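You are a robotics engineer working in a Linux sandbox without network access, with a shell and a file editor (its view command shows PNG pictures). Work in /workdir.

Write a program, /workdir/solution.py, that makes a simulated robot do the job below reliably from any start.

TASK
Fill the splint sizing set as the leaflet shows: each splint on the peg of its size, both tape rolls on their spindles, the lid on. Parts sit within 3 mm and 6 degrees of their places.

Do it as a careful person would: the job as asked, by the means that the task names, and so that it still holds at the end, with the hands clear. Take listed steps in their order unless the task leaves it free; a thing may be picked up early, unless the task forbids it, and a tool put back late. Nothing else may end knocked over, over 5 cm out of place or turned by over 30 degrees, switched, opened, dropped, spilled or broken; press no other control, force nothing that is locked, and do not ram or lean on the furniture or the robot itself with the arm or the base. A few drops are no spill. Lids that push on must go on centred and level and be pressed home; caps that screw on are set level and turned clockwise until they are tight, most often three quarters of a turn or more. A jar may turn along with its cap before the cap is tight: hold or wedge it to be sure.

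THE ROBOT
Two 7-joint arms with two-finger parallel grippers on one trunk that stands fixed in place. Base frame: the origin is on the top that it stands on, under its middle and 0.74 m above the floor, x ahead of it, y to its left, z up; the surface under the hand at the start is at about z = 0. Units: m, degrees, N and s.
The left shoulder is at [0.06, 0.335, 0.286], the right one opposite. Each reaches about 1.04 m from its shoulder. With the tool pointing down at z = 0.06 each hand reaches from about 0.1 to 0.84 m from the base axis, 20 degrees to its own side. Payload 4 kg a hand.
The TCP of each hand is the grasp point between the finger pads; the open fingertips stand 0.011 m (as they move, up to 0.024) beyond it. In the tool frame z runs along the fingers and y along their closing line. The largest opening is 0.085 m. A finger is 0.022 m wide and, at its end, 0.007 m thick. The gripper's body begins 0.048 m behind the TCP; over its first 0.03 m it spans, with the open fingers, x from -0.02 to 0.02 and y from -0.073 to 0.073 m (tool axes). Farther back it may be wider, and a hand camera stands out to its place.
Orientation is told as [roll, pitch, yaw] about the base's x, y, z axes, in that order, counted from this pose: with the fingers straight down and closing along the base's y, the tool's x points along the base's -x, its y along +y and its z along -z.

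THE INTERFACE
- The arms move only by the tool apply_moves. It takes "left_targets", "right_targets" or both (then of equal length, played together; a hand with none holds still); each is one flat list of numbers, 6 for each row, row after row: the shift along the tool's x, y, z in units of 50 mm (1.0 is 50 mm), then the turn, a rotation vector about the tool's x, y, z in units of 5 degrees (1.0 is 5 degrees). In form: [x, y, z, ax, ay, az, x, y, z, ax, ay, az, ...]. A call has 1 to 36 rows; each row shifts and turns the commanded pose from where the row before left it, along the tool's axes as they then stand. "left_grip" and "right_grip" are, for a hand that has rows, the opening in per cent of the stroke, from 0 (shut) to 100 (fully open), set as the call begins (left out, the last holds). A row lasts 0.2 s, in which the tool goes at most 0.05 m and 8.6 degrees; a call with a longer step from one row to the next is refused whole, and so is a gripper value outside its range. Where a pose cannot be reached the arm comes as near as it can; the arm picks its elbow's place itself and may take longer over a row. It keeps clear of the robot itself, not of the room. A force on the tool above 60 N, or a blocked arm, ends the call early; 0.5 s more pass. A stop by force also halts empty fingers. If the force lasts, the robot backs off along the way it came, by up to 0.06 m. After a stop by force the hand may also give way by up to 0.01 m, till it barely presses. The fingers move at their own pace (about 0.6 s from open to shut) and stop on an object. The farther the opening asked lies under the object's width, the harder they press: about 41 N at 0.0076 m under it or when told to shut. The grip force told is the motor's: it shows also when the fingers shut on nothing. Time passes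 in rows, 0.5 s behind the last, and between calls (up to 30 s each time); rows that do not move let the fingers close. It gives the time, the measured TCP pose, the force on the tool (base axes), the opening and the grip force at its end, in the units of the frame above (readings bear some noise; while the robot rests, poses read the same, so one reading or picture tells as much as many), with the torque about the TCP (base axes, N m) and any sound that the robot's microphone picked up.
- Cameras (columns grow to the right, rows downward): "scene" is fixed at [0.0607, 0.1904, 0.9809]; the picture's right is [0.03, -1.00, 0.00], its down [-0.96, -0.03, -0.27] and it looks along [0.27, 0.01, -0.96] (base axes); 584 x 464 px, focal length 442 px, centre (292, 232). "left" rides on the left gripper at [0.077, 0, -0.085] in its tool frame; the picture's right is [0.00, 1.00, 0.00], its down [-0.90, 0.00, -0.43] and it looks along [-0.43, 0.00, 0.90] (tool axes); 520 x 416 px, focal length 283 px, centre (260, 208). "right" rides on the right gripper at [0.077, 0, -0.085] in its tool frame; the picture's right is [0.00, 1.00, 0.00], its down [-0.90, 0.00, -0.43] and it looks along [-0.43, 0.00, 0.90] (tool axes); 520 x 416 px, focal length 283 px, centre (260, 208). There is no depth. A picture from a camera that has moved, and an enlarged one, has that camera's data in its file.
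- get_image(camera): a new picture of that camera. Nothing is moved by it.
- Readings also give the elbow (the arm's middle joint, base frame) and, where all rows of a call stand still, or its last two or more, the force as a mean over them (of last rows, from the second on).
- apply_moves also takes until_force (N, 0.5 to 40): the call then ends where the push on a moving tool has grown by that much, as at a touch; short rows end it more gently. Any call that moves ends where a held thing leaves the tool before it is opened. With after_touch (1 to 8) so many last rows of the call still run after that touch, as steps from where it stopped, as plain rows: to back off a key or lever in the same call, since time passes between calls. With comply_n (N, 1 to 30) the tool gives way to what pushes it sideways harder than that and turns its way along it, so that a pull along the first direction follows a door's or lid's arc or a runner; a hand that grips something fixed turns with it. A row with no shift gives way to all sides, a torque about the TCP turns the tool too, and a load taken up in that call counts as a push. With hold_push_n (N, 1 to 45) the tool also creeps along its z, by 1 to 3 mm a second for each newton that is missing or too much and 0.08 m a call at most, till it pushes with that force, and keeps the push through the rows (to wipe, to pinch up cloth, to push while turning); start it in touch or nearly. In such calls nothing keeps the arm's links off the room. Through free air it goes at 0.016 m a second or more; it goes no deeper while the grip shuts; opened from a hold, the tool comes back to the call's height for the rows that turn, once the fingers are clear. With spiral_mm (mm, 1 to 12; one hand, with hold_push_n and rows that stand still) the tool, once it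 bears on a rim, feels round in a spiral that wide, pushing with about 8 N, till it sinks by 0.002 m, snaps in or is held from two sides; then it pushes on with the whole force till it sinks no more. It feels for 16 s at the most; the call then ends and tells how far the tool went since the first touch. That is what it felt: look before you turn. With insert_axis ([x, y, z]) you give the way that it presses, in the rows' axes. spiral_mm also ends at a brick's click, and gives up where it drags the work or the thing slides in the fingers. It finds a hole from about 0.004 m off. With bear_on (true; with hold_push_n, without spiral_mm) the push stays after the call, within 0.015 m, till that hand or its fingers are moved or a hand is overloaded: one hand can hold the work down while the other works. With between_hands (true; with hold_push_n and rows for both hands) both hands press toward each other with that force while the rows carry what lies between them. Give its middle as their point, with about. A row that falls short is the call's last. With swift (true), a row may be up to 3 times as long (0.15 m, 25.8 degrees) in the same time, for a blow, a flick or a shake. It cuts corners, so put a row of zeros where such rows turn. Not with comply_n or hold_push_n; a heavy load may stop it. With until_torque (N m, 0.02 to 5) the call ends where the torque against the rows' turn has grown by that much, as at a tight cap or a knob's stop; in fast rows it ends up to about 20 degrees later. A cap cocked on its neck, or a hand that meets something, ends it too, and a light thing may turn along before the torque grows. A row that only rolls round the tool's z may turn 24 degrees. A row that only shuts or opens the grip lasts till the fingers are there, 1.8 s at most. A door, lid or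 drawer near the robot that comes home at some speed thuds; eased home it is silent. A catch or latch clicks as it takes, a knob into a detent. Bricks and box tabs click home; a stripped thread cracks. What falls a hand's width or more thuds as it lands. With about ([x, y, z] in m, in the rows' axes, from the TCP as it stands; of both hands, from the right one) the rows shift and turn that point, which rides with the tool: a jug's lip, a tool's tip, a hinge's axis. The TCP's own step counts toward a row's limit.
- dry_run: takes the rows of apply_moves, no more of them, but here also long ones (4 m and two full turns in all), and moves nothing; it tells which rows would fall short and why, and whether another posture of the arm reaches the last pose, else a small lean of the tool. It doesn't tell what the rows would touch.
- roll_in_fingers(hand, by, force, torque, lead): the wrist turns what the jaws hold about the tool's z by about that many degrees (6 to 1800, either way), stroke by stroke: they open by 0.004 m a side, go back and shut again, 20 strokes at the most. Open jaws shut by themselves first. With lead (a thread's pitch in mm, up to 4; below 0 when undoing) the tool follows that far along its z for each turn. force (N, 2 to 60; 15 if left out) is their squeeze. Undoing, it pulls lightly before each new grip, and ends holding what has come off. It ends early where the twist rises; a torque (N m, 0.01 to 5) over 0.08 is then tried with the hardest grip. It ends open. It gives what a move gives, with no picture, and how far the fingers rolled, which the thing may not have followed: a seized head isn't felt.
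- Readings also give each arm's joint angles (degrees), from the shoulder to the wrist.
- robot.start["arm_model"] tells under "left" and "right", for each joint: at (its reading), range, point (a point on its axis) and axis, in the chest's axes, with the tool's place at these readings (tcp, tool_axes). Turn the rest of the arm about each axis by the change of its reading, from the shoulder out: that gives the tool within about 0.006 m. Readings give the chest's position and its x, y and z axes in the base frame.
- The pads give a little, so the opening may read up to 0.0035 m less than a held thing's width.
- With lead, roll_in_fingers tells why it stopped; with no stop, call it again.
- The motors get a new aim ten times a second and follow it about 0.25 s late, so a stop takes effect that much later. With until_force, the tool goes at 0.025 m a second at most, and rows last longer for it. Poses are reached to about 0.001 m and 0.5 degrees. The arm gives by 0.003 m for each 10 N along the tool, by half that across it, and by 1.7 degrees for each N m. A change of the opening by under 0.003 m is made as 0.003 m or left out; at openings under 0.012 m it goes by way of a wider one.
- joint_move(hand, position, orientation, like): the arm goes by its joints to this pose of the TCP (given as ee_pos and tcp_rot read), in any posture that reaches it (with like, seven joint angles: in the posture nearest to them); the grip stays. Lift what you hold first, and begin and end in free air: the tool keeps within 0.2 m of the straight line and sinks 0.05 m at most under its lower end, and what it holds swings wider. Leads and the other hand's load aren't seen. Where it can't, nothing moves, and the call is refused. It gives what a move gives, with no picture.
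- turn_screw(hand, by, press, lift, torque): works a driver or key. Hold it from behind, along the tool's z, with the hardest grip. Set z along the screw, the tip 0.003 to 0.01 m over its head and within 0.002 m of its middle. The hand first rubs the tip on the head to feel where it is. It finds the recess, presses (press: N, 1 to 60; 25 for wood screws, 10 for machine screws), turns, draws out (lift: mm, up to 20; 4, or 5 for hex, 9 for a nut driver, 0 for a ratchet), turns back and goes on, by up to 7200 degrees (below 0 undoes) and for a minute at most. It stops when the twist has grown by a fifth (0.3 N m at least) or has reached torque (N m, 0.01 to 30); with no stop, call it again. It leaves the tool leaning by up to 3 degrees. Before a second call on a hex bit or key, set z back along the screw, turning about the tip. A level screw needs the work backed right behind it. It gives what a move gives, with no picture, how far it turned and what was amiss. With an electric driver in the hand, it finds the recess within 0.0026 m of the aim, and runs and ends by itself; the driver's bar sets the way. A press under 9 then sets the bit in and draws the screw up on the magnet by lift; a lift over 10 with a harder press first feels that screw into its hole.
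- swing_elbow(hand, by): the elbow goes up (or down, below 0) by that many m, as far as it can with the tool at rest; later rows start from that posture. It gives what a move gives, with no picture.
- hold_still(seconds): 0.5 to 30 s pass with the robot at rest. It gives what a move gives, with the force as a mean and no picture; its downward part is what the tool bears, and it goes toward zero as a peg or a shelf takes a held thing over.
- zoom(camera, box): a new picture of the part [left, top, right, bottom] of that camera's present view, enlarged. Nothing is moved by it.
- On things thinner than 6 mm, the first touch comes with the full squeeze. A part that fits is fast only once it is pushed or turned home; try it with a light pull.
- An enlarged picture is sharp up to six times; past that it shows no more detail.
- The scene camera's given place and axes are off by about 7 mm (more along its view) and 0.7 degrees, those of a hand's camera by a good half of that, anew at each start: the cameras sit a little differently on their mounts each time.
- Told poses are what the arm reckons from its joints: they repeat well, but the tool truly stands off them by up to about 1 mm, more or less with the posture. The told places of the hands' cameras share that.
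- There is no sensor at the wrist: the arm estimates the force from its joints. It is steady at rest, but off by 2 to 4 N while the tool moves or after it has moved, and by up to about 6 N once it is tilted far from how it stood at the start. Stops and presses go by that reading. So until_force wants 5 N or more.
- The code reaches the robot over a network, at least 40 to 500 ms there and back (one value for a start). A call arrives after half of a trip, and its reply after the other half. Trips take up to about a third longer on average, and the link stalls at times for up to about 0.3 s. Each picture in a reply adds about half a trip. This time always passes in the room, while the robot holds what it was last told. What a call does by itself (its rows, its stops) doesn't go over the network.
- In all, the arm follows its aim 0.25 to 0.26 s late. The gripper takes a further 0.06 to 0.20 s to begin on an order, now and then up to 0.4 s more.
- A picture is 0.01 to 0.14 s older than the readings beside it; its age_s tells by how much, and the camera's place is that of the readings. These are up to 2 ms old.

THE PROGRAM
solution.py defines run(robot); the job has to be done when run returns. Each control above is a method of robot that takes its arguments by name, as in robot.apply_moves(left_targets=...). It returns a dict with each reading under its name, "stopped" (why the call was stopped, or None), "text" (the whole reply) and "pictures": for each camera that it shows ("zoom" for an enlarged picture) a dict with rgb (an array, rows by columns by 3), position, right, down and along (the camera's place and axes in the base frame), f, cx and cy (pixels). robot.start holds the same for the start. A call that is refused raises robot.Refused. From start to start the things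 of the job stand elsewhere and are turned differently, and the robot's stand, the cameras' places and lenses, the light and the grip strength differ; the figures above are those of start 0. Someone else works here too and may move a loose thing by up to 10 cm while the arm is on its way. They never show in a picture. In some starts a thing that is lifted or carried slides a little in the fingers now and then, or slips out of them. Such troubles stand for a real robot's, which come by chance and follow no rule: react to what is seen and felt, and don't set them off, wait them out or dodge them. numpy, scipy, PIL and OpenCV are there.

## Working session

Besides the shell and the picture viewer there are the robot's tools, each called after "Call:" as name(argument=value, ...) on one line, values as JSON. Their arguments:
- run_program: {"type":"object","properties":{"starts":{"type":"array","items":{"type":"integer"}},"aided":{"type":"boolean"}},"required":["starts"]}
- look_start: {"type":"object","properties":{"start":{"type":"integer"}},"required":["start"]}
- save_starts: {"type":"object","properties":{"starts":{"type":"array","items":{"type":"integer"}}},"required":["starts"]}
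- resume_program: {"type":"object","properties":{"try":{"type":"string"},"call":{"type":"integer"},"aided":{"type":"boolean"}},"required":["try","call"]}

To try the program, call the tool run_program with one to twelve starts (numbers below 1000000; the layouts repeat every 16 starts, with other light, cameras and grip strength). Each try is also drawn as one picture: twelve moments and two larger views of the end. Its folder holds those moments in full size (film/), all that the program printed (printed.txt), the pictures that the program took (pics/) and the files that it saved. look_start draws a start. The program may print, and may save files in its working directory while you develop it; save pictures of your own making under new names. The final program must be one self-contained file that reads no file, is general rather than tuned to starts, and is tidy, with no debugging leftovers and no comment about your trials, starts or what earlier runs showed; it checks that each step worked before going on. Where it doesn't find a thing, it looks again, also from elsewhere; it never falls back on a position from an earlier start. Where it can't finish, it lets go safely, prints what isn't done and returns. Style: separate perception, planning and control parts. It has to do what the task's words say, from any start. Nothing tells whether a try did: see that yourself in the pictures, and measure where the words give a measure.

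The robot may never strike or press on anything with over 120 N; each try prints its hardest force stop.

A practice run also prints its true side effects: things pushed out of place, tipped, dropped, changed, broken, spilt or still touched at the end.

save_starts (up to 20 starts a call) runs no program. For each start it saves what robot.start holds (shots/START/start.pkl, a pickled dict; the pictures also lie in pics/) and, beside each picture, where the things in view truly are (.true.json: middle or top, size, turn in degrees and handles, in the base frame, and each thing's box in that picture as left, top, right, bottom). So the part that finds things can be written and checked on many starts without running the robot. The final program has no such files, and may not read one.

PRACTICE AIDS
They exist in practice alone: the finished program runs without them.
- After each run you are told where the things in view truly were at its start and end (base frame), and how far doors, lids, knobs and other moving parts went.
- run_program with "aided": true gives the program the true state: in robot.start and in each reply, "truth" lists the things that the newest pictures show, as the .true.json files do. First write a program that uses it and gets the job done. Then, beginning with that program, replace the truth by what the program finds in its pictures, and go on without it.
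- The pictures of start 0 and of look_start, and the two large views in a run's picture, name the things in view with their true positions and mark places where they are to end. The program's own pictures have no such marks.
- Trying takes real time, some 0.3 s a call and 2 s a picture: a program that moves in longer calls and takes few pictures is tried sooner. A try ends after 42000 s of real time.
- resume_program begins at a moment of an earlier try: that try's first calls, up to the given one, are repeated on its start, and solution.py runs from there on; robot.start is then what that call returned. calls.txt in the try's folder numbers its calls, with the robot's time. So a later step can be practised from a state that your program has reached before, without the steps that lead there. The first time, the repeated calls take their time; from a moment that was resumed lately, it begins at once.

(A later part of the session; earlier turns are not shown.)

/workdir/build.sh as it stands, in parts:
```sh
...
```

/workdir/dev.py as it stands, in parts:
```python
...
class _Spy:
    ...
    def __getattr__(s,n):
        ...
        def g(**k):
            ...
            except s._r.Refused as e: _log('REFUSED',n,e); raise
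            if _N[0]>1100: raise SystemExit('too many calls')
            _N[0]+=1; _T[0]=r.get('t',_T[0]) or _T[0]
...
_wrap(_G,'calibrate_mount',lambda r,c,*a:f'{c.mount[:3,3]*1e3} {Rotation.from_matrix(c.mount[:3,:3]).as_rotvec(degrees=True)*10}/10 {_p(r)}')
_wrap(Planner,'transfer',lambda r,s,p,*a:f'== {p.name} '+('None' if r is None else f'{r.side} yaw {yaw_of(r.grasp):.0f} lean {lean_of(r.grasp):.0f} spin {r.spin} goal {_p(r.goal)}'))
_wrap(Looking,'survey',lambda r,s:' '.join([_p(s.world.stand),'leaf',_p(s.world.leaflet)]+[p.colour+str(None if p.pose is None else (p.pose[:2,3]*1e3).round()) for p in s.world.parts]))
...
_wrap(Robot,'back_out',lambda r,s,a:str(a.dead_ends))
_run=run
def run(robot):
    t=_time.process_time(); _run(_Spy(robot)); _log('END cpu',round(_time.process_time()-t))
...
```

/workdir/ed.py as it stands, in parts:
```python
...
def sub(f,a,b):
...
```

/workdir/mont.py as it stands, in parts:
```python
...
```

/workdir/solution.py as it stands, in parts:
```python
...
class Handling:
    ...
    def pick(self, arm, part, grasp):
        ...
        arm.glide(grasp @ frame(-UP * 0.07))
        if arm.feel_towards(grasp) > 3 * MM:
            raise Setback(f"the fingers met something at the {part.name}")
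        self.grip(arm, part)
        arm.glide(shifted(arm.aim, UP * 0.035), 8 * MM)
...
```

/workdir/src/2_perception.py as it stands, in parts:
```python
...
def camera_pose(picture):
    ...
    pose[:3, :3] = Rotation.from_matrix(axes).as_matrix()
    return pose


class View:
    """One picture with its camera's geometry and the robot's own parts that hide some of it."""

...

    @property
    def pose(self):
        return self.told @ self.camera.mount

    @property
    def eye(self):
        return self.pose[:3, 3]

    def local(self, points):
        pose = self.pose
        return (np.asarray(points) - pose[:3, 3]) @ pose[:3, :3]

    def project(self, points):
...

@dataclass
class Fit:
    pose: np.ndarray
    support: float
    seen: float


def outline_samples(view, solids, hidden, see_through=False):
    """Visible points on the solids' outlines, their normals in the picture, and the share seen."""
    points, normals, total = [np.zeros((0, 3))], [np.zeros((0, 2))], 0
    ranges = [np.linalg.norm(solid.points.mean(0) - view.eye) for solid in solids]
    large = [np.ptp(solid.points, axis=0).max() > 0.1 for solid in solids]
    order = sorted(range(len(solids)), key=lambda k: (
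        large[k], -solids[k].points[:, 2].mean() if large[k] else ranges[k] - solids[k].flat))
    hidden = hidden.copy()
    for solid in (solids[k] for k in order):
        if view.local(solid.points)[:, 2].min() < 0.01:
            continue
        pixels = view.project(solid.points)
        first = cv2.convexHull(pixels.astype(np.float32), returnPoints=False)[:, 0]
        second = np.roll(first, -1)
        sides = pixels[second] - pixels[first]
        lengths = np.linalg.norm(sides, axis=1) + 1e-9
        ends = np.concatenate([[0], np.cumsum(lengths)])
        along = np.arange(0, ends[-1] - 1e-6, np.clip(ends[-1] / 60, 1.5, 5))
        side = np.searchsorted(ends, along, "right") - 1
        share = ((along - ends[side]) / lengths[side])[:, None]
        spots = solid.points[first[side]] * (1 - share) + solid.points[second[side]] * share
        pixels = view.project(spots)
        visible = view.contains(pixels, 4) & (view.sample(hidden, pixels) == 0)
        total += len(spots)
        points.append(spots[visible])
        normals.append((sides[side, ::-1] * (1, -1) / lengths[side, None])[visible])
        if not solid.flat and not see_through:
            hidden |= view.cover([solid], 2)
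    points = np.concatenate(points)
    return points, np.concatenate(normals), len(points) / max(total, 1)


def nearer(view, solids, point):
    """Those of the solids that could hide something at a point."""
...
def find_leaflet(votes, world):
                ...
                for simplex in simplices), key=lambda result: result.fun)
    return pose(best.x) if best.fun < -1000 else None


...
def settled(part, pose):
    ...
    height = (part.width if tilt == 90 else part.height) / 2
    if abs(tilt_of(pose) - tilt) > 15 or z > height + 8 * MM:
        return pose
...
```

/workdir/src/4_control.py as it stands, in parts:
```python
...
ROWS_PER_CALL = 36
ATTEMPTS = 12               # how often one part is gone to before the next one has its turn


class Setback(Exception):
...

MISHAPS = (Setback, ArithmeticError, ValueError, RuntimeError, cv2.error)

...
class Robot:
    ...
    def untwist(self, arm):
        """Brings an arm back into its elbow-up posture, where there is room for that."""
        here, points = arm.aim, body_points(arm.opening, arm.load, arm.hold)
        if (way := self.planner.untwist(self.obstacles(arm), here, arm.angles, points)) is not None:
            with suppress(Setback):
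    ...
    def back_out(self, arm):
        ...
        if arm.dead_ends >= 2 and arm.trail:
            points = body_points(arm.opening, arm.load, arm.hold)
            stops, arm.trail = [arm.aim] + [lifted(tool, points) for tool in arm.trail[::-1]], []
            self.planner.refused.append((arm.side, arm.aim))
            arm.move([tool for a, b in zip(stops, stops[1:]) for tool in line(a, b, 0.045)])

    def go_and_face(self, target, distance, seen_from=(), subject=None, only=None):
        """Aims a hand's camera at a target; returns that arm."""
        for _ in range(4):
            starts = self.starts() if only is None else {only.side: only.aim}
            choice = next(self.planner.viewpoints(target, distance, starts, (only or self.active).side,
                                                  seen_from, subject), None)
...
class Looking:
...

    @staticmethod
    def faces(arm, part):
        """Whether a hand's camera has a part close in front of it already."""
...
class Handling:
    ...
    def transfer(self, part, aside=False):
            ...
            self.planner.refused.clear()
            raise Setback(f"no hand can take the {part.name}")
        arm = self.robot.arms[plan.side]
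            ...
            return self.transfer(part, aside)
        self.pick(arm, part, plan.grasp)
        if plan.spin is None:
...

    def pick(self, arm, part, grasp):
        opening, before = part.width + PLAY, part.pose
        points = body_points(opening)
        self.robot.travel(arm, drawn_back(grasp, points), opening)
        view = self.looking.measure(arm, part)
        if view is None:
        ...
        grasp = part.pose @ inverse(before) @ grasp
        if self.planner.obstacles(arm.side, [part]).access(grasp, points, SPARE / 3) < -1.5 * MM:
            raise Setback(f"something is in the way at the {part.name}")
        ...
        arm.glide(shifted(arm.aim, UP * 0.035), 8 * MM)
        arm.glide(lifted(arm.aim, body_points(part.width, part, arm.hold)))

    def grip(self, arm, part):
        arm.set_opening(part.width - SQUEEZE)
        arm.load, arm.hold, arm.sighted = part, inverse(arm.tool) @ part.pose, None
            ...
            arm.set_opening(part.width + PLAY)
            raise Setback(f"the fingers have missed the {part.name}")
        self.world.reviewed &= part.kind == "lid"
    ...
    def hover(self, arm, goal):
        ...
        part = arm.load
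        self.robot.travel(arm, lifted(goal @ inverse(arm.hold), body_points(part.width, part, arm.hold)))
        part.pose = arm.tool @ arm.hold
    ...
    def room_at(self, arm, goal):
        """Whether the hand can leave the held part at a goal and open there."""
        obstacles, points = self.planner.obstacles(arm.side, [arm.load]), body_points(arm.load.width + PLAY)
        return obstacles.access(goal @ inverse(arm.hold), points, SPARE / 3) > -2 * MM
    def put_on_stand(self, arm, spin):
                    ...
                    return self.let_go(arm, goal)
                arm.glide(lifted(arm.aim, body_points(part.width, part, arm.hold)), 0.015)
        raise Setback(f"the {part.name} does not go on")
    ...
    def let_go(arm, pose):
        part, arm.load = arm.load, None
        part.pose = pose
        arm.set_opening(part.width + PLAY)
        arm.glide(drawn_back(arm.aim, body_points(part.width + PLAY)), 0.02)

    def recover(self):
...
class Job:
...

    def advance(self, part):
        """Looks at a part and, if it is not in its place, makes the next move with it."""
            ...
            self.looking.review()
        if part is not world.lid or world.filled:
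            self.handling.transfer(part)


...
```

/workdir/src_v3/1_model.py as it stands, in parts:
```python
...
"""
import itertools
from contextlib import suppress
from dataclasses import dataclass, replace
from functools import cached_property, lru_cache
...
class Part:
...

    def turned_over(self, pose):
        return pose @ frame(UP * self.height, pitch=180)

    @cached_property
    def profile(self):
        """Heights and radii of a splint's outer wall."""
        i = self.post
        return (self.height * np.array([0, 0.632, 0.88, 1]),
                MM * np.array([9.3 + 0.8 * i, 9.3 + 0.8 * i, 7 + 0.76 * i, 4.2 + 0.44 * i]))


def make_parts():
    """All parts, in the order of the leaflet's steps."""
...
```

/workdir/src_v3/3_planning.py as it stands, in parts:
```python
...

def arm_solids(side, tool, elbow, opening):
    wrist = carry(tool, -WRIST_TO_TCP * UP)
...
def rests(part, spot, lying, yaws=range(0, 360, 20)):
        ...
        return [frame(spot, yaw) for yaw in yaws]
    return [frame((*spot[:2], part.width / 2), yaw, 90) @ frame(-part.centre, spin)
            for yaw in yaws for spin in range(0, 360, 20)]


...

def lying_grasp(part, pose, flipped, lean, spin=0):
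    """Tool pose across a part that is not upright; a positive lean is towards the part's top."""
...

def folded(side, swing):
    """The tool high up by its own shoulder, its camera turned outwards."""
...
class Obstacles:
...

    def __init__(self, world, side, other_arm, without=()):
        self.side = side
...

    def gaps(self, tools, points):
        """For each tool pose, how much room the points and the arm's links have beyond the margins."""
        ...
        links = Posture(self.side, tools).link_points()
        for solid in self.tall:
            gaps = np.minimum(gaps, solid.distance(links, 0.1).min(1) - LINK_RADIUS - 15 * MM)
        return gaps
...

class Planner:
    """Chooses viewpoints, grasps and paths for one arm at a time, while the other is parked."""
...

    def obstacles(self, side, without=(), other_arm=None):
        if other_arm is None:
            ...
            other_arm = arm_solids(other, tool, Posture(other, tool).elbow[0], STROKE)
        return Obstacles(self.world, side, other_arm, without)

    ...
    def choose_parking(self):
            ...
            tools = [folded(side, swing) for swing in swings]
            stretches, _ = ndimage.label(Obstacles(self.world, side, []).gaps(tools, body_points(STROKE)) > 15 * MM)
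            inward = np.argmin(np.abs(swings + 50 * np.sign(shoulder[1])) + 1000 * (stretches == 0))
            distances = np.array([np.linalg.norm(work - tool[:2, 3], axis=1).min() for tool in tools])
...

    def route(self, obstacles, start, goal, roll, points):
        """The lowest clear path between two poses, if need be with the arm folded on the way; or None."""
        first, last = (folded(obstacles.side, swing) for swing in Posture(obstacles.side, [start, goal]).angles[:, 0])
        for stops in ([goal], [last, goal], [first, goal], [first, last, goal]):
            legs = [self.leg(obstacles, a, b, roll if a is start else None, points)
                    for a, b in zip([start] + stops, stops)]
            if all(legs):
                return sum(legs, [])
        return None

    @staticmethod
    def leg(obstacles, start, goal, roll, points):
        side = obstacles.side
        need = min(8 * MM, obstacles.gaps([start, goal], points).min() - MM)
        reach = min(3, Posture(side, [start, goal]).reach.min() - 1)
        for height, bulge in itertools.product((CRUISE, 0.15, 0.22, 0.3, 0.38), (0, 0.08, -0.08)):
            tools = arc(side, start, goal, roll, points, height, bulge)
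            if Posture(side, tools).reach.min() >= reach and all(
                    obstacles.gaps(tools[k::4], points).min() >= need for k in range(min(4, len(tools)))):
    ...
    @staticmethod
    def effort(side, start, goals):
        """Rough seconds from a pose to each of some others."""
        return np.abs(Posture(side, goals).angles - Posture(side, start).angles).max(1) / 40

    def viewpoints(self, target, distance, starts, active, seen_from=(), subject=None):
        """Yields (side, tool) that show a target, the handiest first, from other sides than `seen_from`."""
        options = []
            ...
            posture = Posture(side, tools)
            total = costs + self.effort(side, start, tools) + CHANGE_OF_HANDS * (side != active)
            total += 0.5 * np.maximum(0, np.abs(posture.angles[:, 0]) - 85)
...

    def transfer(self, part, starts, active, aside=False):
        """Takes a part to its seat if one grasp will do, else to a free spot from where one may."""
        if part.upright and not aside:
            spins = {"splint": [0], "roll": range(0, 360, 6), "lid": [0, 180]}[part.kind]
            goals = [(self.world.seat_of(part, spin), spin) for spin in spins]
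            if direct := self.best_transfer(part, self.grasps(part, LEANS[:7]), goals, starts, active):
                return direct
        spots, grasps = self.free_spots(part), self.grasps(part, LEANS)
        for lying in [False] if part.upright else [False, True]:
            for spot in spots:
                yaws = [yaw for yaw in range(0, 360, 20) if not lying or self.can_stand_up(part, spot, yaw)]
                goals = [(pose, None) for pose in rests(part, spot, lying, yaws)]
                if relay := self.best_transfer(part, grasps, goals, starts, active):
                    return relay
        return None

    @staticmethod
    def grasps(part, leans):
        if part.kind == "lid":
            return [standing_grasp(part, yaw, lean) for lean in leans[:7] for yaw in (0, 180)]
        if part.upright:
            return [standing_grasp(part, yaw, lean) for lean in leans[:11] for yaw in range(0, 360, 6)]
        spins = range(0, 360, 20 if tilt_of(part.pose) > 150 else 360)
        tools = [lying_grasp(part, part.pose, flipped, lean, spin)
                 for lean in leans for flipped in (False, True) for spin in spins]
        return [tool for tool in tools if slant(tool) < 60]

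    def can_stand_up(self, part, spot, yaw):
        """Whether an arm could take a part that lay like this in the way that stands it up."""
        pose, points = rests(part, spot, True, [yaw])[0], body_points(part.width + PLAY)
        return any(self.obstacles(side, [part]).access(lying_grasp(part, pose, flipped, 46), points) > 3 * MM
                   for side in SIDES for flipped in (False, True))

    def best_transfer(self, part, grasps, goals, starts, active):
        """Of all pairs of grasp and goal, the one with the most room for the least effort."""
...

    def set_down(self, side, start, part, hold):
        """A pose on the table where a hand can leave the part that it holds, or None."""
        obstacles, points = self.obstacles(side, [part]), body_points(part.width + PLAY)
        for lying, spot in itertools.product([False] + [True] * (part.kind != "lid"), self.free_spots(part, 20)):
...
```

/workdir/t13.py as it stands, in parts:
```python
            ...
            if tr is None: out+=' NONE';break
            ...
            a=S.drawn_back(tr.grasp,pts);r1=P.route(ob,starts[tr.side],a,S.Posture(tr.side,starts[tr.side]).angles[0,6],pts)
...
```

```bash
cd /workdir && ls runs/018_start45/pics | grep zoom | sort -n | sed -n 5,12p | tr '\n' ' '; ls runs/018_start44/pics | grep zoom | sort -n | sed -n 7,16p | tr '\n' ' '; a=$(ls runs/018_start45/pics/*zoom.png | sort -t/ -k4 -n | sed -n 5,8p); b=$(ls runs/018_start44/pics/*zoom.png | sort -t/ -k4 -n | sed -n 8,11p); python3 mont.py m.png 4 0.7 $a $b
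```

```text
057_zoom.json 057_zoom.png 064_zoom.json 064_zoom.png 073_zoom.json 073_zoom.png 078_zoom.json 078_zoom.png 080_zoom.json 080_zoom.png 093_zoom.json 093_zoom.png 098_zoom.json 098_zoom.png 102_zoom.json 102_zoom.png 106_zoom.json 106_zoom.png 
```

View /workdir/m.png

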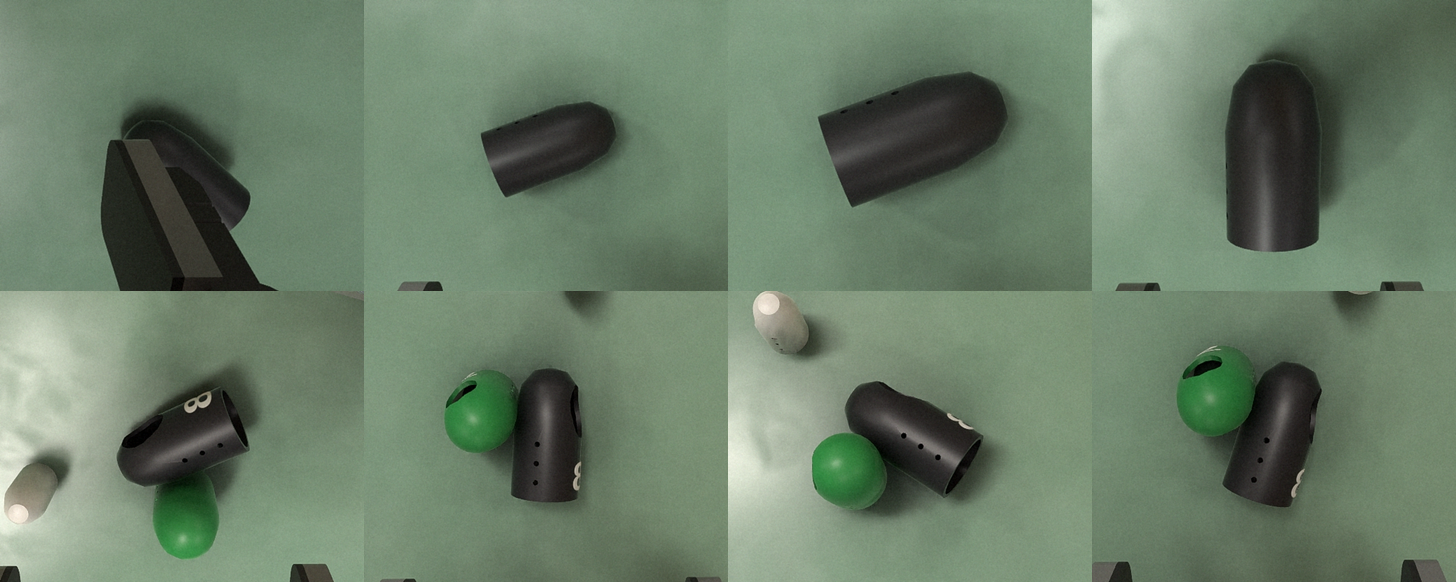

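```bash
cd /workdir && cp -r src src_v4 && python3 - <<'EOF'
from ed import *
# ---- model
sub(M,'''    def turned_over(self, pose):
        return pose @ frame(UP * self.height, pitch=180)
''','''    def turned_over(self, pose):
        return pose @ frame(UP * self.height, pitch=180)

    def on_its_side(self, spot, towards, tilt=90):
        """Pose lying on the table with its top towards a heading; a splint may rest on its taper."""
        pose = frame(spot, towards, np.clip(tilt, 90, 98 if self.kind == "splint" else 90)) @ frame(-self.centre)
        return shifted(pose, -UP * carry(pose, self.body.points)[:, 2].min())

    def width_in(self, hold):
        """How wide it is between the fingers: across, or from end to end."""
        return self.height if abs(hold[1, 2]) > 0.7 else self.width
''')
# ---- perception
sub(P,'''    return pose(best.x) if best.fun < -1000 else None
''','''    if best.fun > -1000:
        return None
    leaflet = pose(best.x)
    for reach in (10 * MM, 6 * MM):
        leaflet = fit_outline(votes.views, [LEAFLET_FACE], leaflet, (0.02, 0.02, 0.1 * MM), (0.02, 0.02, 6), reach,
                              known + TRUNK).pose
    return frame((*leaflet[:2, 3], 0), yaw_of(leaflet))
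''')
sub(P,'''        return pose
    return frame((x, y, height), heading_of(pose), tilt) @ frame(-part.centre)
''','''        return pose
    if tilt == 90:
        return part.on_its_side((x, y, 0), heading_of(pose), tilt_of(pose))
    return frame((x, y, height), heading_of(pose), tilt) @ frame(-part.centre)
''')
sub(P,'if abs(tilt_of(pose) - tilt) > 15 or z','if abs(tilt_of(pose) - tilt) > 17 or z')
# ---- planning
sub(L,'''    return [frame((*spot[:2], part.width / 2), yaw, 90) @ frame(-part.centre, spin)
            for yaw in yaws for spin in range(0, 360, 20)]
''','''    tilt = tilt_of(part.pose)
    return [part.on_its_side(spot, yaw, tilt if tilt < 110 else 90) @ frame(yaw=spin)
            for yaw in yaws for spin in range(0, 360, 20)]
''')
cut(L,'def lying_grasp(','def folded(','''def pad_rise(part, lean):
    """How far above a lying part's axis the pads have to be for the fingers to clear the table."""
    return max(0.0, 2.5 * MM + pad_corner(lean) - part.width / 2)


def lying_grasp(part, pose, flipped, lean, spin=0):
    """Tool pose across a part that is not upright; a positive lean is towards the part's top."""
    point = (max(4 * MM + pad_corner(lean), 0.4 * part.height), 0, pad_rise(part, lean))
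    tool = tool_pose(point, 180, -lean) if flipped else tool_pose(point, 0, lean)
    axis = frame(pose[:3, 3], heading_of(pose), tilt_of(pose))
    return axis @ frame(yaw=spin, pitch=-90) @ tool @ frame(UP * (BEHIND_TIP - fingertip(part.width)))


def endwise_grasp(part, flipped, lean):
    """Tool pose whose fingers close on the two ends of a part that lies on its side."""
    slope = tilt_of(part.pose) - 90
    axis = frame(part.middle, heading_of(part.pose), slope if abs(slope) > 12 else 0)
    tool = tool_pose(UP * pad_rise(part, lean), 90 if flipped else -90, lean)
    return axis @ tool @ frame(UP * (BEHIND_TIP - fingertip(part.height)))


def grasps_across(part, leans):
    if part.kind == "lid":
        return [standing_grasp(part, yaw, lean) for lean in leans[:7] for yaw in (0, 180)]
    if part.upright:
        return [standing_grasp(part, yaw, lean) for lean in leans[:11] for yaw in range(0, 360, 6)]
    spins = range(0, 360, 20) if tilt_of(part.pose) > 150 else (0, 20, -20)
    return [lying_grasp(part, part.pose, flipped, lean, spin)
            for lean in leans for flipped in (False, True) for spin in spins]


def grasps_endwise(part, leans):
    if part.kind == "lid" or abs(tilt_of(part.pose) - 90) > 40:
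        return []
    return [endwise_grasp(part, flipped, lean) for lean in leans[:9] for flipped in (False, True)]


def off_centre(tools):
    """The grasps, and the same with the part nearer to an edge of the pads."""
    return [shifted(tool, aside * MM * heading(yaw_of(tool)) + higher * MM * UP)
            for tool in tools for aside in (0, 7, -7) for higher in (0, 4)]


''')
cut(L,'    def __init__(self, world, side, other_arm, without=()):','    def gaps(','''    def __init__(self, world, side, other_arm, without=(), tight=False):
        self.side = side
        fixtures = world.fixtures() + [BEHIND_LEAFLET.at(world.leaflet)]
        seated = [part for part in world.parts if part.seated]
        loose = [part for part in world.parts if not part.seated]
        groups = [(fixtures, (4 if tight else 10) * MM), (other_arm, 25 * MM),
                  (world.part_solids(seated + list(without)), (2 if tight else 3) * MM),
                  (world.stand_solids() + world.part_solids(loose + list(without)), 0.5 * MM)]
        self.solids = [(solid, margin) for solids, margin in groups for solid in solids]
        # The links keep their distance from tall things, but never more than their own shoulder does.
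        self.tall = [(solid, min(LINK_RADIUS + 15 * MM, solid.distance(SHOULDERS[side][None], 0.2)[0] - 25 * MM))
                     for solid in fixtures + other_arm if solid is not ARM_BASES[side]]

''')
sub(L,'''        for solid in self.tall:
            gaps = np.minimum(gaps, solid.distance(links, 0.1).min(1) - LINK_RADIUS - 15 * MM)''','''        for solid, margin in self.tall:
            gaps = np.minimum(gaps, solid.distance(links, 0.1).min(1) - margin)''')
cut(L,'@dataclass\nclass Transfer:','class Planner:','''@dataclass
class Transfer:
    """Which hand takes a part how, and where to. `spin` turns the part on its seat; None is no seat."""
    side: str
    grasp: np.ndarray
    opening: float
    tight: bool
    goal: np.ndarray
    spin: float = None


class Grasps:
    """Some ways of taking a part, all of one width; tight ones leave less room round the fingers."""

    def __init__(self, planner, part, tools, width, tight=False):
        self.planner, self.part, self.tight = planner, part, tight
        self.picks = np.reshape([tool for tool in tools if slant(tool) < 60], (-1, 4, 4))
        self.opening = width + (PLAY / 2 if tight else PLAY)
        self.obstacles = {side: planner.obstacles(side, [part], tight=tight) for side in SIDES}
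        self.known = {}

    def room(self, side, tool):
        key = side, tuple(np.round(tool[:3].ravel(), 3))
        if key not in self.known:
            allowed = self.planner.allowed(side, tool)
            self.known[key] = self.obstacles[side].access(tool, body_points(self.opening)) if allowed else -1.0
        return self.known[key]

    @property
    def feasible(self):
        return any(self.room(side, tool) > 0 for tool in self.picks for side in SIDES)

    def best_transfer(self, goals, starts, active):
        """Of all pairs of grasp and goal, the one with the most room for the least effort."""
        picks = self.picks
        puts = np.reshape([goal for goal, _ in goals], (1, -1, 4, 4)) @ (inverse(self.part.pose) @ picks)[:, None]
        of_grasp, of_goal = np.nonzero(sets_down_well(puts))
        if not len(puts := puts[of_grasp, of_goal]):
            return None
        leaning = sum(0.4 * np.maximum(angle, 2 * angle - 45) for angle in (slant(picks)[of_grasp], slant(puts)))
        leaning += 25 * np.abs(picks[of_grasp, 2, 1])
        options = []
        for side, start in starts.items():
            before, after = Posture(side, picks), Posture(side, puts)
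            spare = np.minimum(before.spare[of_grasp], after.spare)
            costs = (effort(side, start, picks)[of_grasp] + CHANGE_OF_HANDS * (side != active) + leaning
                     + np.abs(after.angles - before.angles[of_grasp]).max(1) / 40 + 0.2 * np.maximum(0, 25 - spare))
            options += [(costs[k], side, k) for k in np.flatnonzero(spare >= SPARE)]
        best, least = None, np.inf
        for cost, side, k in sorted(options):
            if cost >= least:
                break
            pick = picks[of_grasp[k]]
            if (first := self.room(side, pick)) > 0 and (second := self.room(side, puts[k])) > 0:
                cost += sum(14 * max(0, 1 - gap / (5 * MM)) for gap in (first, second))
                if cost < least:
                    best, least = Transfer(side, pick, self.opening, self.tight, *goals[of_goal[k]]), cost
        return best


''')
sub(L,'def obstacles(self, side, without=(), other_arm=None):','def obstacles(self, side, without=(), other_arm=None, tight=False):')
sub(L,'return Obstacles(self.world, side, other_arm, without)','return Obstacles(self.world, side, other_arm, without, tight)')
sub(L,'''            stretches, _ = ndimage.label(Obstacles(self.world, side, []).gaps(tools, body_points(STROKE)) > 15 * MM)
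''','''            gaps = Obstacles(self.world, side, []).gaps(tools, body_points(STROKE))
            stretches, _ = ndimage.label(gaps > min(15 * MM, gaps.max() - 5 * MM))
''')
cut(L,'    def route(self','        reach = min(3,','''    def route(self, obstacles, start, goal, roll, points):
        """The lowest clear path between two poses, if need be with the arm folded on the way; or None."""
        at_start, at_goal = obstacles.gaps([start, goal], points)
        if at_goal < -15 * MM:
            return None
        need = min(8 * MM, at_start - MM, at_goal - MM)
        first, last = (folded(obstacles.side, swing) for swing in Posture(obstacles.side, [start, goal]).angles[:, 0])
        for stops in ([goal], [last, goal], [first, goal], [first, last, goal]):
            legs = [self.leg(obstacles, a, b, roll if a is start else None, points, need)
                    for a, b in zip([start] + stops, stops)]
            if all(legs):
                return sum(legs, [])
        return None

    @staticmethod
    def leg(obstacles, start, goal, roll, points, need):
        side = obstacles.side
''')
cut(L,'    @staticmethod\n    def effort(','    def viewpoints(','')
sub(L,'''def arm_solids(''','''def effort(side, start, goals):
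    """Rough seconds from a pose to each of some others."""
    return np.abs(Posture(side, goals).angles - Posture(side, start).angles).max(1) / 40


def arm_solids(''')
s=open(L).read().replace('self.effort(','effort('); open(L,'w').write(s)
cut(L,'    def transfer(self, part, starts','    def can_stand_up(','''    def transfer(self, part, starts, active, aside=False):
        """Takes a part to its seat if one grasp will do, else to a free spot from where one may."""
        if part.upright and not aside:
            spins = {"splint": [0], "roll": range(0, 360, 6), "lid": [0, 180]}[part.kind]
            goals = [(self.world.seat_of(part, spin), spin) for spin in spins]
            grasps = Grasps(self, part, grasps_across(part, LEANS[:7]), part.width)
            if direct := grasps.best_transfer(goals, starts, active):
                return direct
        spots = self.free_spots(part)
        attitudes = [False] if part.upright or part.kind == "lid" else [False, True]
        for grasps in (grasps for grasps in self.ways_to_take(part) if grasps.feasible):
            for lying, spot in itertools.product(attitudes, spots):
                yaws = [yaw for yaw in range(0, 360, 20) if not lying or self.can_stand_up(part, spot, yaw)]
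                goals = [(pose, None) for pose in rests(part, spot, lying, yaws)]
                if relay := grasps.best_transfer(goals, starts, active):
                    return relay
        return None

    def ways_to_take(self, part):
        """Yields sets of grasps, the surest first."""
        kinds = (grasps_across, part.width), (grasps_endwise, part.height)
        for grasps, width in kinds:
            yield Grasps(self, part, grasps(part, LEANS), width)
        for grasps, width in kinds:
            yield Grasps(self, part, off_centre(grasps(part, LEANS[:9])), width, tight=True)

    def neighbours(self, part):
        """The parts that are close enough to be in the fingers' way, loose ones and the nearest first."""
        gaps = {other: other.shape[0].at(other.pose).distance(part.middle[None], 0.1)[0]
                for other in self.world.parts if other is not part and other.pose is not None}
        return sorted((other for other in gaps if gaps[other] < 0.06), key=lambda other: (other.seated, gaps[other]))

''')
cut(L,'    def best_transfer(self, part, grasps','    def set_down(','')
sub(L,'obstacles, points = self.obstacles(side, [part]), body_points(part.width + PLAY)','obstacles, points = self.obstacles(side, [part]), body_points(part.width_in(hold) + PLAY)')
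# ---- control
sub(C,'''MISHAPS = (''','''class Blocked(Setback):
    """No hand can take a part where it lies."""


MISHAPS = (''')
sub(C,'''    @property
    def gripping(self):
        return self.squeeze > 5 and self.opening > self.load.width - SQUEEZE + 0.7 * MM
''','''    @property
    def points(self):
        return body_points(self.opening, self.load, self.hold)

    @property
    def load_width(self):
        return self.load.width_in(self.hold)

    @property
    def gripping(self):
        return self.squeeze > 5 and self.opening > self.load_width - SQUEEZE + 0.7 * MM
''')
sub(C,'''        here, points = arm.aim, body_points(arm.opening, arm.load, arm.hold)
        if (way := self.planner.untwist(self.obstacles(arm), here, arm.angles, points)) is not None:''','''        here = arm.aim
        if (way := self.planner.untwist(self.obstacles(arm), here, arm.angles, arm.points)) is not None:''')
sub(C,'''            points = body_points(arm.opening, arm.load, arm.hold)
            stops, arm.trail''','''            points = arm.points
            stops, arm.trail''')
sub(C,'raise Setback(f"no hand can take the {part.name}")','raise Blocked(f"no hand can take the {part.name}")')
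sub(C,'self.pick(arm, part, plan.grasp)','self.pick(arm, part, plan)')
sub(C,'''    def pick(self, arm, part, grasp):
        opening, before = part.width + PLAY, part.pose
        points = body_points(opening)
        self.robot.travel(arm, drawn_back(grasp, points), opening)
''','''    def pick(self, arm, part, plan):
        grasp, points, before = plan.grasp, body_points(plan.opening), part.pose
        self.robot.travel(arm, drawn_back(grasp, points), plan.opening)
''')
sub(C,'if self.planner.obstacles(arm.side, [part]).access(grasp, points, SPARE / 3) < -1.5 * MM:','if self.planner.obstacles(arm.side, [part], tight=plan.tight).access(grasp, points, SPARE / 3) < -1.5 * MM:')
sub(C,'arm.glide(lifted(arm.aim, body_points(part.width, part, arm.hold)))\n\n    def grip','arm.glide(lifted(arm.aim, arm.points))\n\n    def grip')
cut(C,'        arm.set_opening(part.width - SQUEEZE)','            raise Setback(f"the fingers have missed','''        opened, width = arm.opening, part.width_in(inverse(arm.tool) @ part.pose)
        arm.set_opening(width - SQUEEZE)
        arm.load, arm.hold, arm.sighted = part, inverse(arm.tool) @ part.pose, None
        arm.hold[1, 3] -= carry(arm.hold, part.centre)[1]
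        if not arm.gripping or arm.opening > width + 3 * MM:
            arm.load = None
            arm.set_opening(opened)
''')
sub(C,'lifted(goal @ inverse(arm.hold), body_points(part.width, part, arm.hold)))','lifted(goal @ inverse(arm.hold), arm.points))')
sub(C,'body_points(arm.load.width + PLAY)','body_points(arm.load_width + PLAY)')
sub(C,'arm.glide(lifted(arm.aim, body_points(part.width, part, arm.hold)), 0.015)','arm.glide(lifted(arm.aim, arm.points), 0.015)')
sub(C,'''        part, arm.load = arm.load, None
        part.pose = pose
        arm.set_opening(part.width + PLAY)
        arm.glide(drawn_back(arm.aim, body_points(part.width + PLAY)), 0.02)
''','''        opening = arm.load_width + PLAY
        arm.load.pose, arm.load = pose, None
        arm.set_opening(opening)
        arm.glide(drawn_back(arm.aim, body_points(opening)), 0.02)
''')
sub(C,'''        points = body_points(arm.opening, arm.load, arm.hold)
        if lowest(arm.aim, points) < CRUISE - 5 * MM:
            arm.follow(line(arm.aim, lifted(arm.aim, points), 0.015))
''','''        if lowest(arm.aim, arm.points) < CRUISE - 5 * MM:
            arm.follow(line(arm.aim, lifted(arm.aim, arm.points), 0.015))
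''')
sub(C,'''                points = body_points(arm.opening, arm.load, arm.hold)
                arm.feel_towards(shifted(arm.aim, -UP * lowest(arm.aim, points)))
''','''                arm.feel_towards(shifted(arm.aim, -UP * lowest(arm.aim, arm.points)))
''')
cut(C,'        for _ in range(4):\n            for part in self.world.parts:\n                self.work_on(part)','    def advance(','''        failures = Counter()
        for _ in range(4 * len(self.world.parts)):
            waiting = [part for part in self.world.parts if self.is_due(part) and failures[part] < TURNS]
            if not waiting:
                return
            part = min(waiting, key=lambda part: failures[part])
            self.work_on(part)
            failures[part] += self.is_due(part)

    def is_due(self, part):
        return not part.seated and (part is not self.world.lid or self.world.filled)

    def work_on(self, part):
        """Goes to a part again and again until it is seen in its place, or has had its turn."""
        mishaps = Counter()
        self.planner.refused.clear()
        for _ in range(ATTEMPTS):
            if not self.is_due(part) or mishaps[Lost] or mishaps[Blocked] > 3:
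                return
            try:
                self.advance(part)
            except MISHAPS as mishap:
                print(f"{part.name}: {mishap}")
                mishaps[type(mishap)] += 1
                part.doubtful |= sum(mishaps.values()) % 3 == 0

''')
sub(C,'''        if part is not world.lid or world.filled:
            self.handling.transfer(part)
''','''        if self.is_due(part):
            try:
                self.handling.transfer(part)
            except Blocked:
                if not self.make_room(part):
                    raise

    def make_room(self, part):
        """Moves a part that is in the way of another one to a free spot. False if there is none to move."""
        for other in self.planner.neighbours(part):
            with suppress(Blocked, Lost):
                other.seated = False
                self.looking.locate(other)
                self.handling.transfer(other, aside=True)
                return True
        return False
''')
sub(C,'''has its turn
''','''has its turn
TURNS = 3                   # how many turns a part may have in vain
''')
sub(M,'import itertools\n','import itertools\nfrom collections import Counter\n')
sub('dev.py',"spin {r.spin} goal","open {r.opening*1e3:.0f} {'TIGHT ' if r.tight else ''}{'ENDWISE ' if p.width_in(inverse(r.grasp)@p.pose)!=p.width else ''}spin {r.spin} goal")
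EOF
sh build.sh && sed -i 's/S.body_points(p.width+S.PLAY)/S.body_points(tr.opening)/' t13.py && python3 t13.py 0 3 12 15 && python3 sv.py 018_start44
```

```text
0 park [[0.06, 0.63], [0.36, -0.28]] | bla L-16 g12,6 | gre L0 g12,6 | blu R0 g12,5 | pur R8 g8,7 | red R16 g10,7 | ora R0 g12,7 | yel R-8 g12,7 | whi L0 g12,6 | tap L0 g9,6 | tap L-8 g8,6 | nav L0 g20,14 3.3s max 0.4
3 park [[0.36, 0.28], [0.11, -0.63]] | bla L0 g12,6 | gre R0 g6,7 | blu L0 g12,5 | pur L0 g12,7 | red L0 g12,7 | ora L0 g5,5 | yel L0 g12,6 | whi R-16 g12,1 | tap R0 g7,6 | tap L0 g8,6 | nav L0 g20,14 3.9s max 1.3
12 park [[0.21, 0.59], [0.36, -0.33]] | bla L-8 g11,7 | gre L-8 g12,7 | blu R-8 g1,5 | pur L-16 g7,7 | red L0 g12,7 | ora L8 g12,7 | yel R0 g12,7 | whi R0 g12,7 | tap R16 g9,5 | tap R-16 g9,5 | nav R0 g20,14 3.1s max 0.8
15 park [[0.01, 0.63], [0.34, -0.23]] | bla L-16 g12,7 | gre L-8 g8,5 | blu R0 g1,4 | pur L-16 g12,6 | red L8 g6,6 | ora R0 g12,6 | yel R8 g12,7 | whi L-8 g12,8 | tap L-8 g9,4 | tap R-24 g9,5 | nav R0 g20,14 5.7s max 1.5
018_start44 leaf [ 0.3557 -0.2906] 177.9534285277296
carton [-0.2869 -0.4094  0.    ] [ 0.0244 -0.1815  0.135 ]
carton [ 0.7206 -0.3562  0.    ] [ 0.9161 -0.1944  0.135 ]
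carton [ 0.8  -0.41  0.  ] [ 0.855 -0.35   0.135]
carton [0.87  0.405 0.   ] [0.97  0.475 0.135]
left [14 20 20 20 20 20 20 20 20 20 20 20 20 20 20 20 20 20 20 20 20]
right [-173 -175 -171 -179 -181 -188 -149 -130  -78  -27   20   20   20   20   20   20   20   20   20   20   14]
{'left': array([0.1626, 0.6119]), 'right': array([ 0.36, -0.33])}
```

```bash
cd /workdir && python3 - <<'EOF'
from ed import *
sub(L,"spins = range(0, 360, 20) if tilt_of(part.pose) > 150 else (0, 20, -20)","spins = range(0, 360, 20) if tilt_of(part.pose) > 150 else [0]")
sub(L,"        leaning += 25 * np.abs(picks[of_grasp, 2, 1])\n","")
EOF
sh build.sh; cat > t20.py <<'EOF'
from t13 import *
from multiprocessing import Pool
def one(seed):
    rng=np.random.default_rng(seed); s=int(rng.integers(16)); w=world(s); P=S.Planner(w); P.choose_parking()
    k=int(rng.integers(10)); p=w.parts[k]
    for q in w.parts[:k]: q.seated=True; q.pose=w.seat_of(q)
    home=p.pose[:3,3].copy(); solids=w.solids([p]); 
    pts=S.surface_points([p.body],4e-3)
    for _ in range(3000):
        d=(w.stand[:3,3]-home); d/=np.linalg.norm(d)
        spot=home+d*rng.uniform(0,.2)+np.append(rng.normal(0,.06,2),0)
        p.pose=p.on_its_side(spot,rng.uniform(0,360))
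        g=[x.distance(S.carry(p.pose,pts)).min() for x in solids]
        if 0<min(g)<.004: break
    else: return None
    j=int(np.argmin(g)); nf=len(w.fixtures()); what='trunk' if j<4 else 'armbase' if j<6 else 'leaflet' if j<nf else 'stand' if j<nf+12 else 'part'
    t=time.time(); tr=P.transfer(p,dict(P.parking),'left'); t=time.time()-t
    r='NONE '+str([o.colour+'*'*o.seated for o in P.neighbours(p)]) if tr is None else f"{tr.side} lean {S.lean_of(tr.grasp):.0f} {'TIGHT ' if tr.tight else ''}{'ENDWISE ' if p.width_in(S.inverse(tr.grasp)@p.pose)!=p.width else ''}tilt {S.tilt_of(tr.goal):.0f}"
    return f'{seed} L{s} {p.colour:7s} at {p.middle[:2].round(2)} by {what:8s} {t:4.1f}s {r}'
if __name__=='__main__':
  with Pool(2) as p:
    for o in p.imap(one,range(int(sys.argv[1]),int(sys.argv[2]))): print(o,flush=True)
EOF
OMP_NUM_THREADS=1 OPENBLAS_NUM_THREADS=1 python3 t20.py 0 60
```

```text
0 L13 yellow  at [0.26 0.26] by stand     0.4s left lean -16 tilt 90
1 L7 orange  at [0.2  0.17] by stand     0.1s left lean -32 tilt 0
2 L13 blue    at [0.24 0.24] by stand     0.1s right lean 40 tilt 0
3 L12 black   at [0.59 0.08] by part      0.4s left lean 0 ENDWISE tilt 90
4 L11 tape    at [0.25 0.1 ] by stand     0.1s left lean -46 tilt 0
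5 L10 tape    at [0.35 0.2 ] by stand     0.6s right lean 0 ENDWISE tilt 90
6 L7 orange  at [0.2  0.27] by stand     0.4s left lean -24 tilt 90
7 L15 yellow  at [0.26 0.09] by part      1.2s right lean 8 TIGHT ENDWISE tilt 90
8 L11 purple  at [0.37 0.11] by part      0.9s NONE ['navy']
9 L6 tape    at [0.28 0.3 ] by stand     0.5s right lean -8 ENDWISE tilt 90
10 L12 tape    at [ 0.27 -0.03] by part      0.7s NONE ['navy']
11 L2 green   at [0.5 0.3] by part      0.1s left lean -32 tilt 0
12 L9 blue    at [0.25 0.21] by stand     0.5s left lean -16 ENDWISE tilt 90
13 L14 tape    at [0.47 0.22] by stand     0.9s NONE ['navy', 'blue*', 'purple*']
14 L2 tape    at [0.48 0.3 ] by stand     0.4s left lean 0 ENDWISE tilt 90
15 L14 yellow  at [0.24 0.15] by stand     1.0s right lean -24 TIGHT ENDWISE tilt 90
16 L8 orange  at [0.29 0.1 ] by stand     0.8s right lean -16 TIGHT tilt 90
17 L11 tape    at [0.36 0.23] by stand     0.6s right lean 0 TIGHT tilt 90
18 L14 purple  at [0.28 0.26] by stand     0.4s left lean -16 tilt 90
19 L9 red     at [0.37 0.34] by stand     0.1s left lean -32 tilt 0
20 L14 blue    at [0.29 0.08] by stand     1.0s left lean -32 TIGHT ENDWISE tilt 90
21 L4 white   at [0.42 0.37] by part      0.4s left lean -8 tilt 90
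22 L12 purple  at [ 0.22 -0.02] by part      0.4s right lean 0 tilt 90
23 L0 yellow  at [0.33 0.29] by stand     0.7s NONE ['orange*', 'red*']
24 L6 purple  at [ 0.38 -0.07] by leaflet   0.9s left lean 8 TIGHT tilt 90
25 L8 green   at [0.53 0.31] by part      0.5s left lean 0 TIGHT tilt 90
26 L13 red     at [0.29 0.28] by stand     0.7s left lean -24 TIGHT tilt 90
27 L0 yellow  at [0.42 0.16] by part      1.0s NONE ['navy', 'green*', 'black*']
28 L10 tape    at [0.47 0.34] by stand     0.6s left lean 0 ENDWISE tilt 90
29 L14 black   at [0.34 0.33] by stand     0.3s right lean -32 TIGHT tilt 0
30 L1 blue    at [0.31 0.04] by part      0.1s left lean -40 tilt 0
31 L8 tape    at [0.34 0.03] by part      0.5s left lean -32 TIGHT tilt 0
32 L14 green   at [0.71 0.2 ] by leaflet   0.4s NONE []
33 L14 red     at [0.5 0.3] by stand     0.6s left lean -16 ENDWISE tilt 90
34 L1 black   at [0.31 0.3 ] by part      0.0s left lean -32 tilt 0
35 L1 purple  at [ 0.38 -0.01] by part      1.3s left lean 8 TIGHT ENDWISE tilt 90
36 L6 green   at [0.41 0.3 ] by stand     1.2s left lean -24 TIGHT ENDWISE tilt 90
37 L2 white   at [0.42 0.35] by stand     0.5s left lean 0 TIGHT tilt 90
38 L3 red     at [ 0.2  -0.16] by stand     0.2s right lean -32 TIGHT tilt 0
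39 L15 orange  at [0.2  0.17] by stand     0.4s right lean -8 tilt 90
40 L8 white   at [0.59 0.2 ] by part      0.7s NONE ['navy']
41 L10 tape    at [0.31 0.05] by part      0.0s right lean -46 tilt 0
42 L1 white   at [0.41 0.34] by part      0.5s NONE ['tape']
43 L8 yellow  at [0.06 0.02] by trunk     0.4s NONE []
44 L10 green   at [0.52 0.29] by part      0.6s left lean 0 TIGHT ENDWISE tilt 90
45 L14 orange  at [0.33 0.04] by part      0.9s left lean -24 TIGHT tilt 90
46 L8 tape    at [0.31 0.05] by part      0.5s right lean -8 ENDWISE tilt 90
47 L1 white   at [0.47 0.29] by stand     0.6s left lean 0 TIGHT tilt 90
48 L2 purple  at [0.17 0.23] by stand     0.4s right lean 0 tilt 90
49 L0 purple  at [0.2  0.17] by part      0.5s right lean 0 ENDWISE tilt 90
50 L12 white   at [0.46 0.22] by stand     0.2s left lean -32 tilt 0
51 L6 tape    at [0.36 0.12] by stand     0.6s left lean -8 ENDWISE tilt 90
52 L15 yellow  at [0.21 0.26] by stand     0.9s right lean 8 TIGHT ENDWISE tilt 90
53 L12 black   at [0.65 0.09] by part      0.1s left lean -40 tilt 0
54 L4 blue    at [0.22 0.25] by part      0.5s right lean -8 ENDWISE tilt 90
55 L15 tape    at [0.65 0.25] by leaflet   0.7s left lean 0 TIGHT ENDWISE tilt 90
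56 L5 white   at [0.6  0.23] by part      0.8s left lean -16 TIGHT tilt 90
57 L1 yellow  at [0.29 0.07] by stand     0.5s left lean -8 ENDWISE tilt 90
58 L8 purple  at [0.25 0.13] by stand     0.4s left lean -16 tilt 90
59 L12 orange  at [0.23 0.09] by stand     0.6s right lean 0 ENDWISE tilt 90
```

```bash
cd /workdir && cat > t21.py <<'EOF'
from t20 import *
import t20
orig=S.Planner.transfer
def tr(P,p,*a):
    w=P.world
    print('rel stand',S.carry(S.inverse(w.stand),p.middle)*1e3,round(S.wrap(S.heading_of(p.pose)-S.yaw_of(w.stand))),'rel leaf',S.carry(S.inverse(w.leaflet),p.middle)*1e3,round(S.wrap(S.heading_of(p.pose)-S.yaw_of(w.leaflet))),'head',round(S.heading_of(p.pose)))
    for g in P.ways_to_take(p):
        best=max(((g.room(s,t),s,round(S.lean_of(t))) for t in g.picks for s in S.SIDES),default=None)
        b2=max(((g.obstacles[s].gaps(t,S.body_points(g.opening))[0],s,round(S.lean_of(t))) for t in g.picks for s in S.SIDES),default=None)
        print('  ',g.tight,round(g.opening*1e3),best,b2)
    return orig(P,p,*a)
S.Planner.transfer=tr
for s in sys.argv[1:]: print(one(int(s)))
EOF
python3 t21.py 23 32 43 13 27
```

```text
rel stand [-10.4665 -81.6523  10.1   ] 29 rel leaf [ -29.6328 -424.2556   10.1   ] 27 head -110
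   False 31 (np.float64(-0.0052180738650716325), 'left', 16) (np.float64(-0.0052180738650716325), 'right', 16)
   False 52 (np.float64(-0.003653105815353569), 'right', -24) (np.float64(-0.003653105815353569), 'right', -24)
   True 26 (np.float64(-0.0016133985504108383), 'left', 16) (np.float64(-0.0014067060288757978), 'right', 32)
   True 47 (np.float64(-0.0007374388296936935), 'right', 8) (np.float64(0.0005798744132300871), 'right', -24)
23 L0 yellow  at [0.33 0.29] by stand     2.6s NONE ['orange*', 'red*']
rel stand [-210.642   268.4507   14.1   ] -25 rel leaf [-239.9593  -79.5242   14.1   ] -22 head -157
   False 39 (np.float64(-0.0191066495499631), 'left', 0) (np.float64(0.0014324361589519528), 'right', 24)
   False 63 (np.float64(-0.015926121569572287), 'left', 32) (np.float64(-0.015926121569572287), 'right', 32)
   True 34 (np.float64(-0.006618977520611132), 'left', 0) (np.float64(0.010025215194192933), 'right', 16)
   True 58 (np.float64(-0.004819497534521374), 'left', 32) (np.float64(-0.004819497534521374), 'right', 32)
32 L14 green   at [0.71 0.2 ] by leaflet   1.6s NONE []
rel stand [372.5121 -52.7608  10.1   ] -99 rel leaf [ 343.5472 -432.2425   10.1   ] -103 head 124
   False 31 (np.float64(-0.028861598163133474), 'left', -46) (np.float64(-0.02767274385452062), 'right', 53)
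   False 52 (np.float64(-0.014466821281449367), 'right', -24) (np.float64(-0.014466821281449367), 'right', -24)
   True 26 (np.float64(-0.018204505105153476), 'left', -32) (np.float64(-0.018204505105153476), 'right', -32)
   True 47 (np.float64(-0.0018500050224850677), 'right', -24) (np.float64(-0.0018500050224850677), 'right', -24)
43 L8 yellow  at [0.06 0.02] by trunk     1.6s NONE []
rel stand [-74.7953  79.1758  22.    ] 100 rel leaf [ -94.3929 -261.43     22.    ] 103 head -32
   False 55 (np.float64(-0.011750859100851965), 'right', 16) (np.float64(-0.011750859100851965), 'right', 16)
   False 36 (np.float64(-0.025842478675089955), 'left', -32) (np.float64(-0.025842478675089955), 'right', -32)
   True 49 (np.float64(-0.0036076943890296347), 'right', 16) (np.float64(-0.0036076943890296347), 'right', 16)
   True 30 (np.float64(-0.02103867902572966), 'left', -32) (np.float64(-0.02103867902572966), 'right', -32)
13 L14 tape    at [0.47 0.22] by stand     2.9s NONE ['navy', 'blue*', 'purple*']
rel stand [ 2.9399 79.4287 10.1   ] 3 rel leaf [ -10.6129 -263.7406   10.1   ] 1 head -136
   False 31 (np.float64(-0.03031074971955527), 'right', 16) (np.float64(-0.03031074971955527), 'right', 16)
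   False 52 (np.float64(-0.002159302587938475), 'right', 8) (np.float64(-0.002159302587938475), 'right', 8)
   True 26 (np.float64(-0.026441130364737192), 'right', 8) (np.float64(-0.026441130364737192), 'right', 8)
   True 47 (np.float64(-0.001205061271728895), 'right', 8) (np.float64(-0.001205061271728895), 'right', 8)
27 L0 yellow  at [0.42 0.16] by part      3.2s NONE ['navy', 'green*', 'black*']
```

```bash
cd /workdir && python3 - <<'EOF'
from ed import *
cut(L,'def off_centre(','def folded(','''def off_centre(part, tools):
    """The grasps, and the same with the part nearer to an edge of the pads or a little askew between them."""
    middle = frame(part.middle)
    turns = [middle @ frame(yaw=yaw) @ inverse(middle) for yaw in ([0] if part.upright else [0, 10, -10])]
    return [turn @ shifted(tool, aside * MM * heading(yaw_of(tool)) + higher * MM * UP)
            for tool in tools for turn in turns for aside in (0, 7, -7) for higher in (0, 4)]


''')
sub(L,'off_centre(grasps(part, LEANS[:9]))','off_centre(part, grasps(part, LEANS[:9]))')
cut(L,'        groups = [(fixtures, (4','        self.solids =','''        groups = (fixtures, other_arm, world.part_solids(seated + list(without)),
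                  world.stand_solids() + world.part_solids(loose + list(without)))
        margins = (3, 25, 1.5, -0.5) if tight else (10, 25, 3, 0.5)
''')
sub(L,'self.solids = [(solid, margin) for solids, margin in groups for solid in solids]','self.solids = [(solid, margin * MM) for solids, margin in zip(groups, margins) for solid in solids]')
sub(C,'''        if arm.feel_towards(grasp) > 3 * MM:
''','''        if arm.feel_towards(grasp) > 3 * MM:
            self.planner.refused.append((arm.side, grasp))
''')
sub('dev.py','_run=run\n','''_wrap(Job,'make_room',lambda r,s,p:f'#R {p.colour} {r}')
_DROPS=[0,0.35]
_drive0=Robot.drive; _RNG=[None]
def _dropdrive(s,arm,goal,opening=None):
    if _RNG[0] is None: _RNG[0]=np.random.default_rng(int(np.asarray(s.robot.start['pictures']['scene']['rgb']).sum()))
    if arm.load is not None and _DROPS[0]>0 and apart(arm.aim,goal)>.05 and _RNG[0].random()<_DROPS[1]:
        path=s.planner.route(s.obstacles(arm),arm.aim,goal,arm.roll,arm.points)
        if path and len(path)>3 and arm.reaches(path[:10]):
            k=int(_RNG[0].integers(1,min(8,len(path)-1))); _DROPS[0]-=1
            arm.move(path[:k]); arm.follow(path[k:k+2],arm.load_width+3*MM)
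            raise Setback(f'FORCED DROP {arm.load.colour} at {(path[k][:3,3]*1e3).round()}')
    return _drive0(s,arm,goal,opening)
Robot.drive=_dropdrive
_run=run
''')
sub('dev.py','_N[0]>1100','_N[0]>1600')
EOF
cat > build.sh <<'EOF'
cd /workdir; cat src/[0-9]_*.py > solution.py; [ "$1" = dev ] && sed "s/^_DROPS=\[0,/_DROPS=[${2:-0},/" dev.py >> solution.py; python3 -m py_compile solution.py
EOF
sh build.sh; python3 t21.py 23 43 13 27 | grep " by "; sh build.sh dev 4; grep -n "^_DROPS" solution.py
```

```text
23 L0 yellow  at [0.33 0.29] by stand     6.8s left lean -24 TIGHT tilt 90
43 L8 yellow  at [0.06 0.02] by trunk     4.2s NONE []
13 L14 tape    at [0.47 0.22] by stand     7.7s left lean -0 TIGHT tilt 90
27 L0 yellow  at [0.42 0.16] by part      9.1s NONE ['navy', 'green*', 'black*']
2444:_DROPS=[4,0.35]
```

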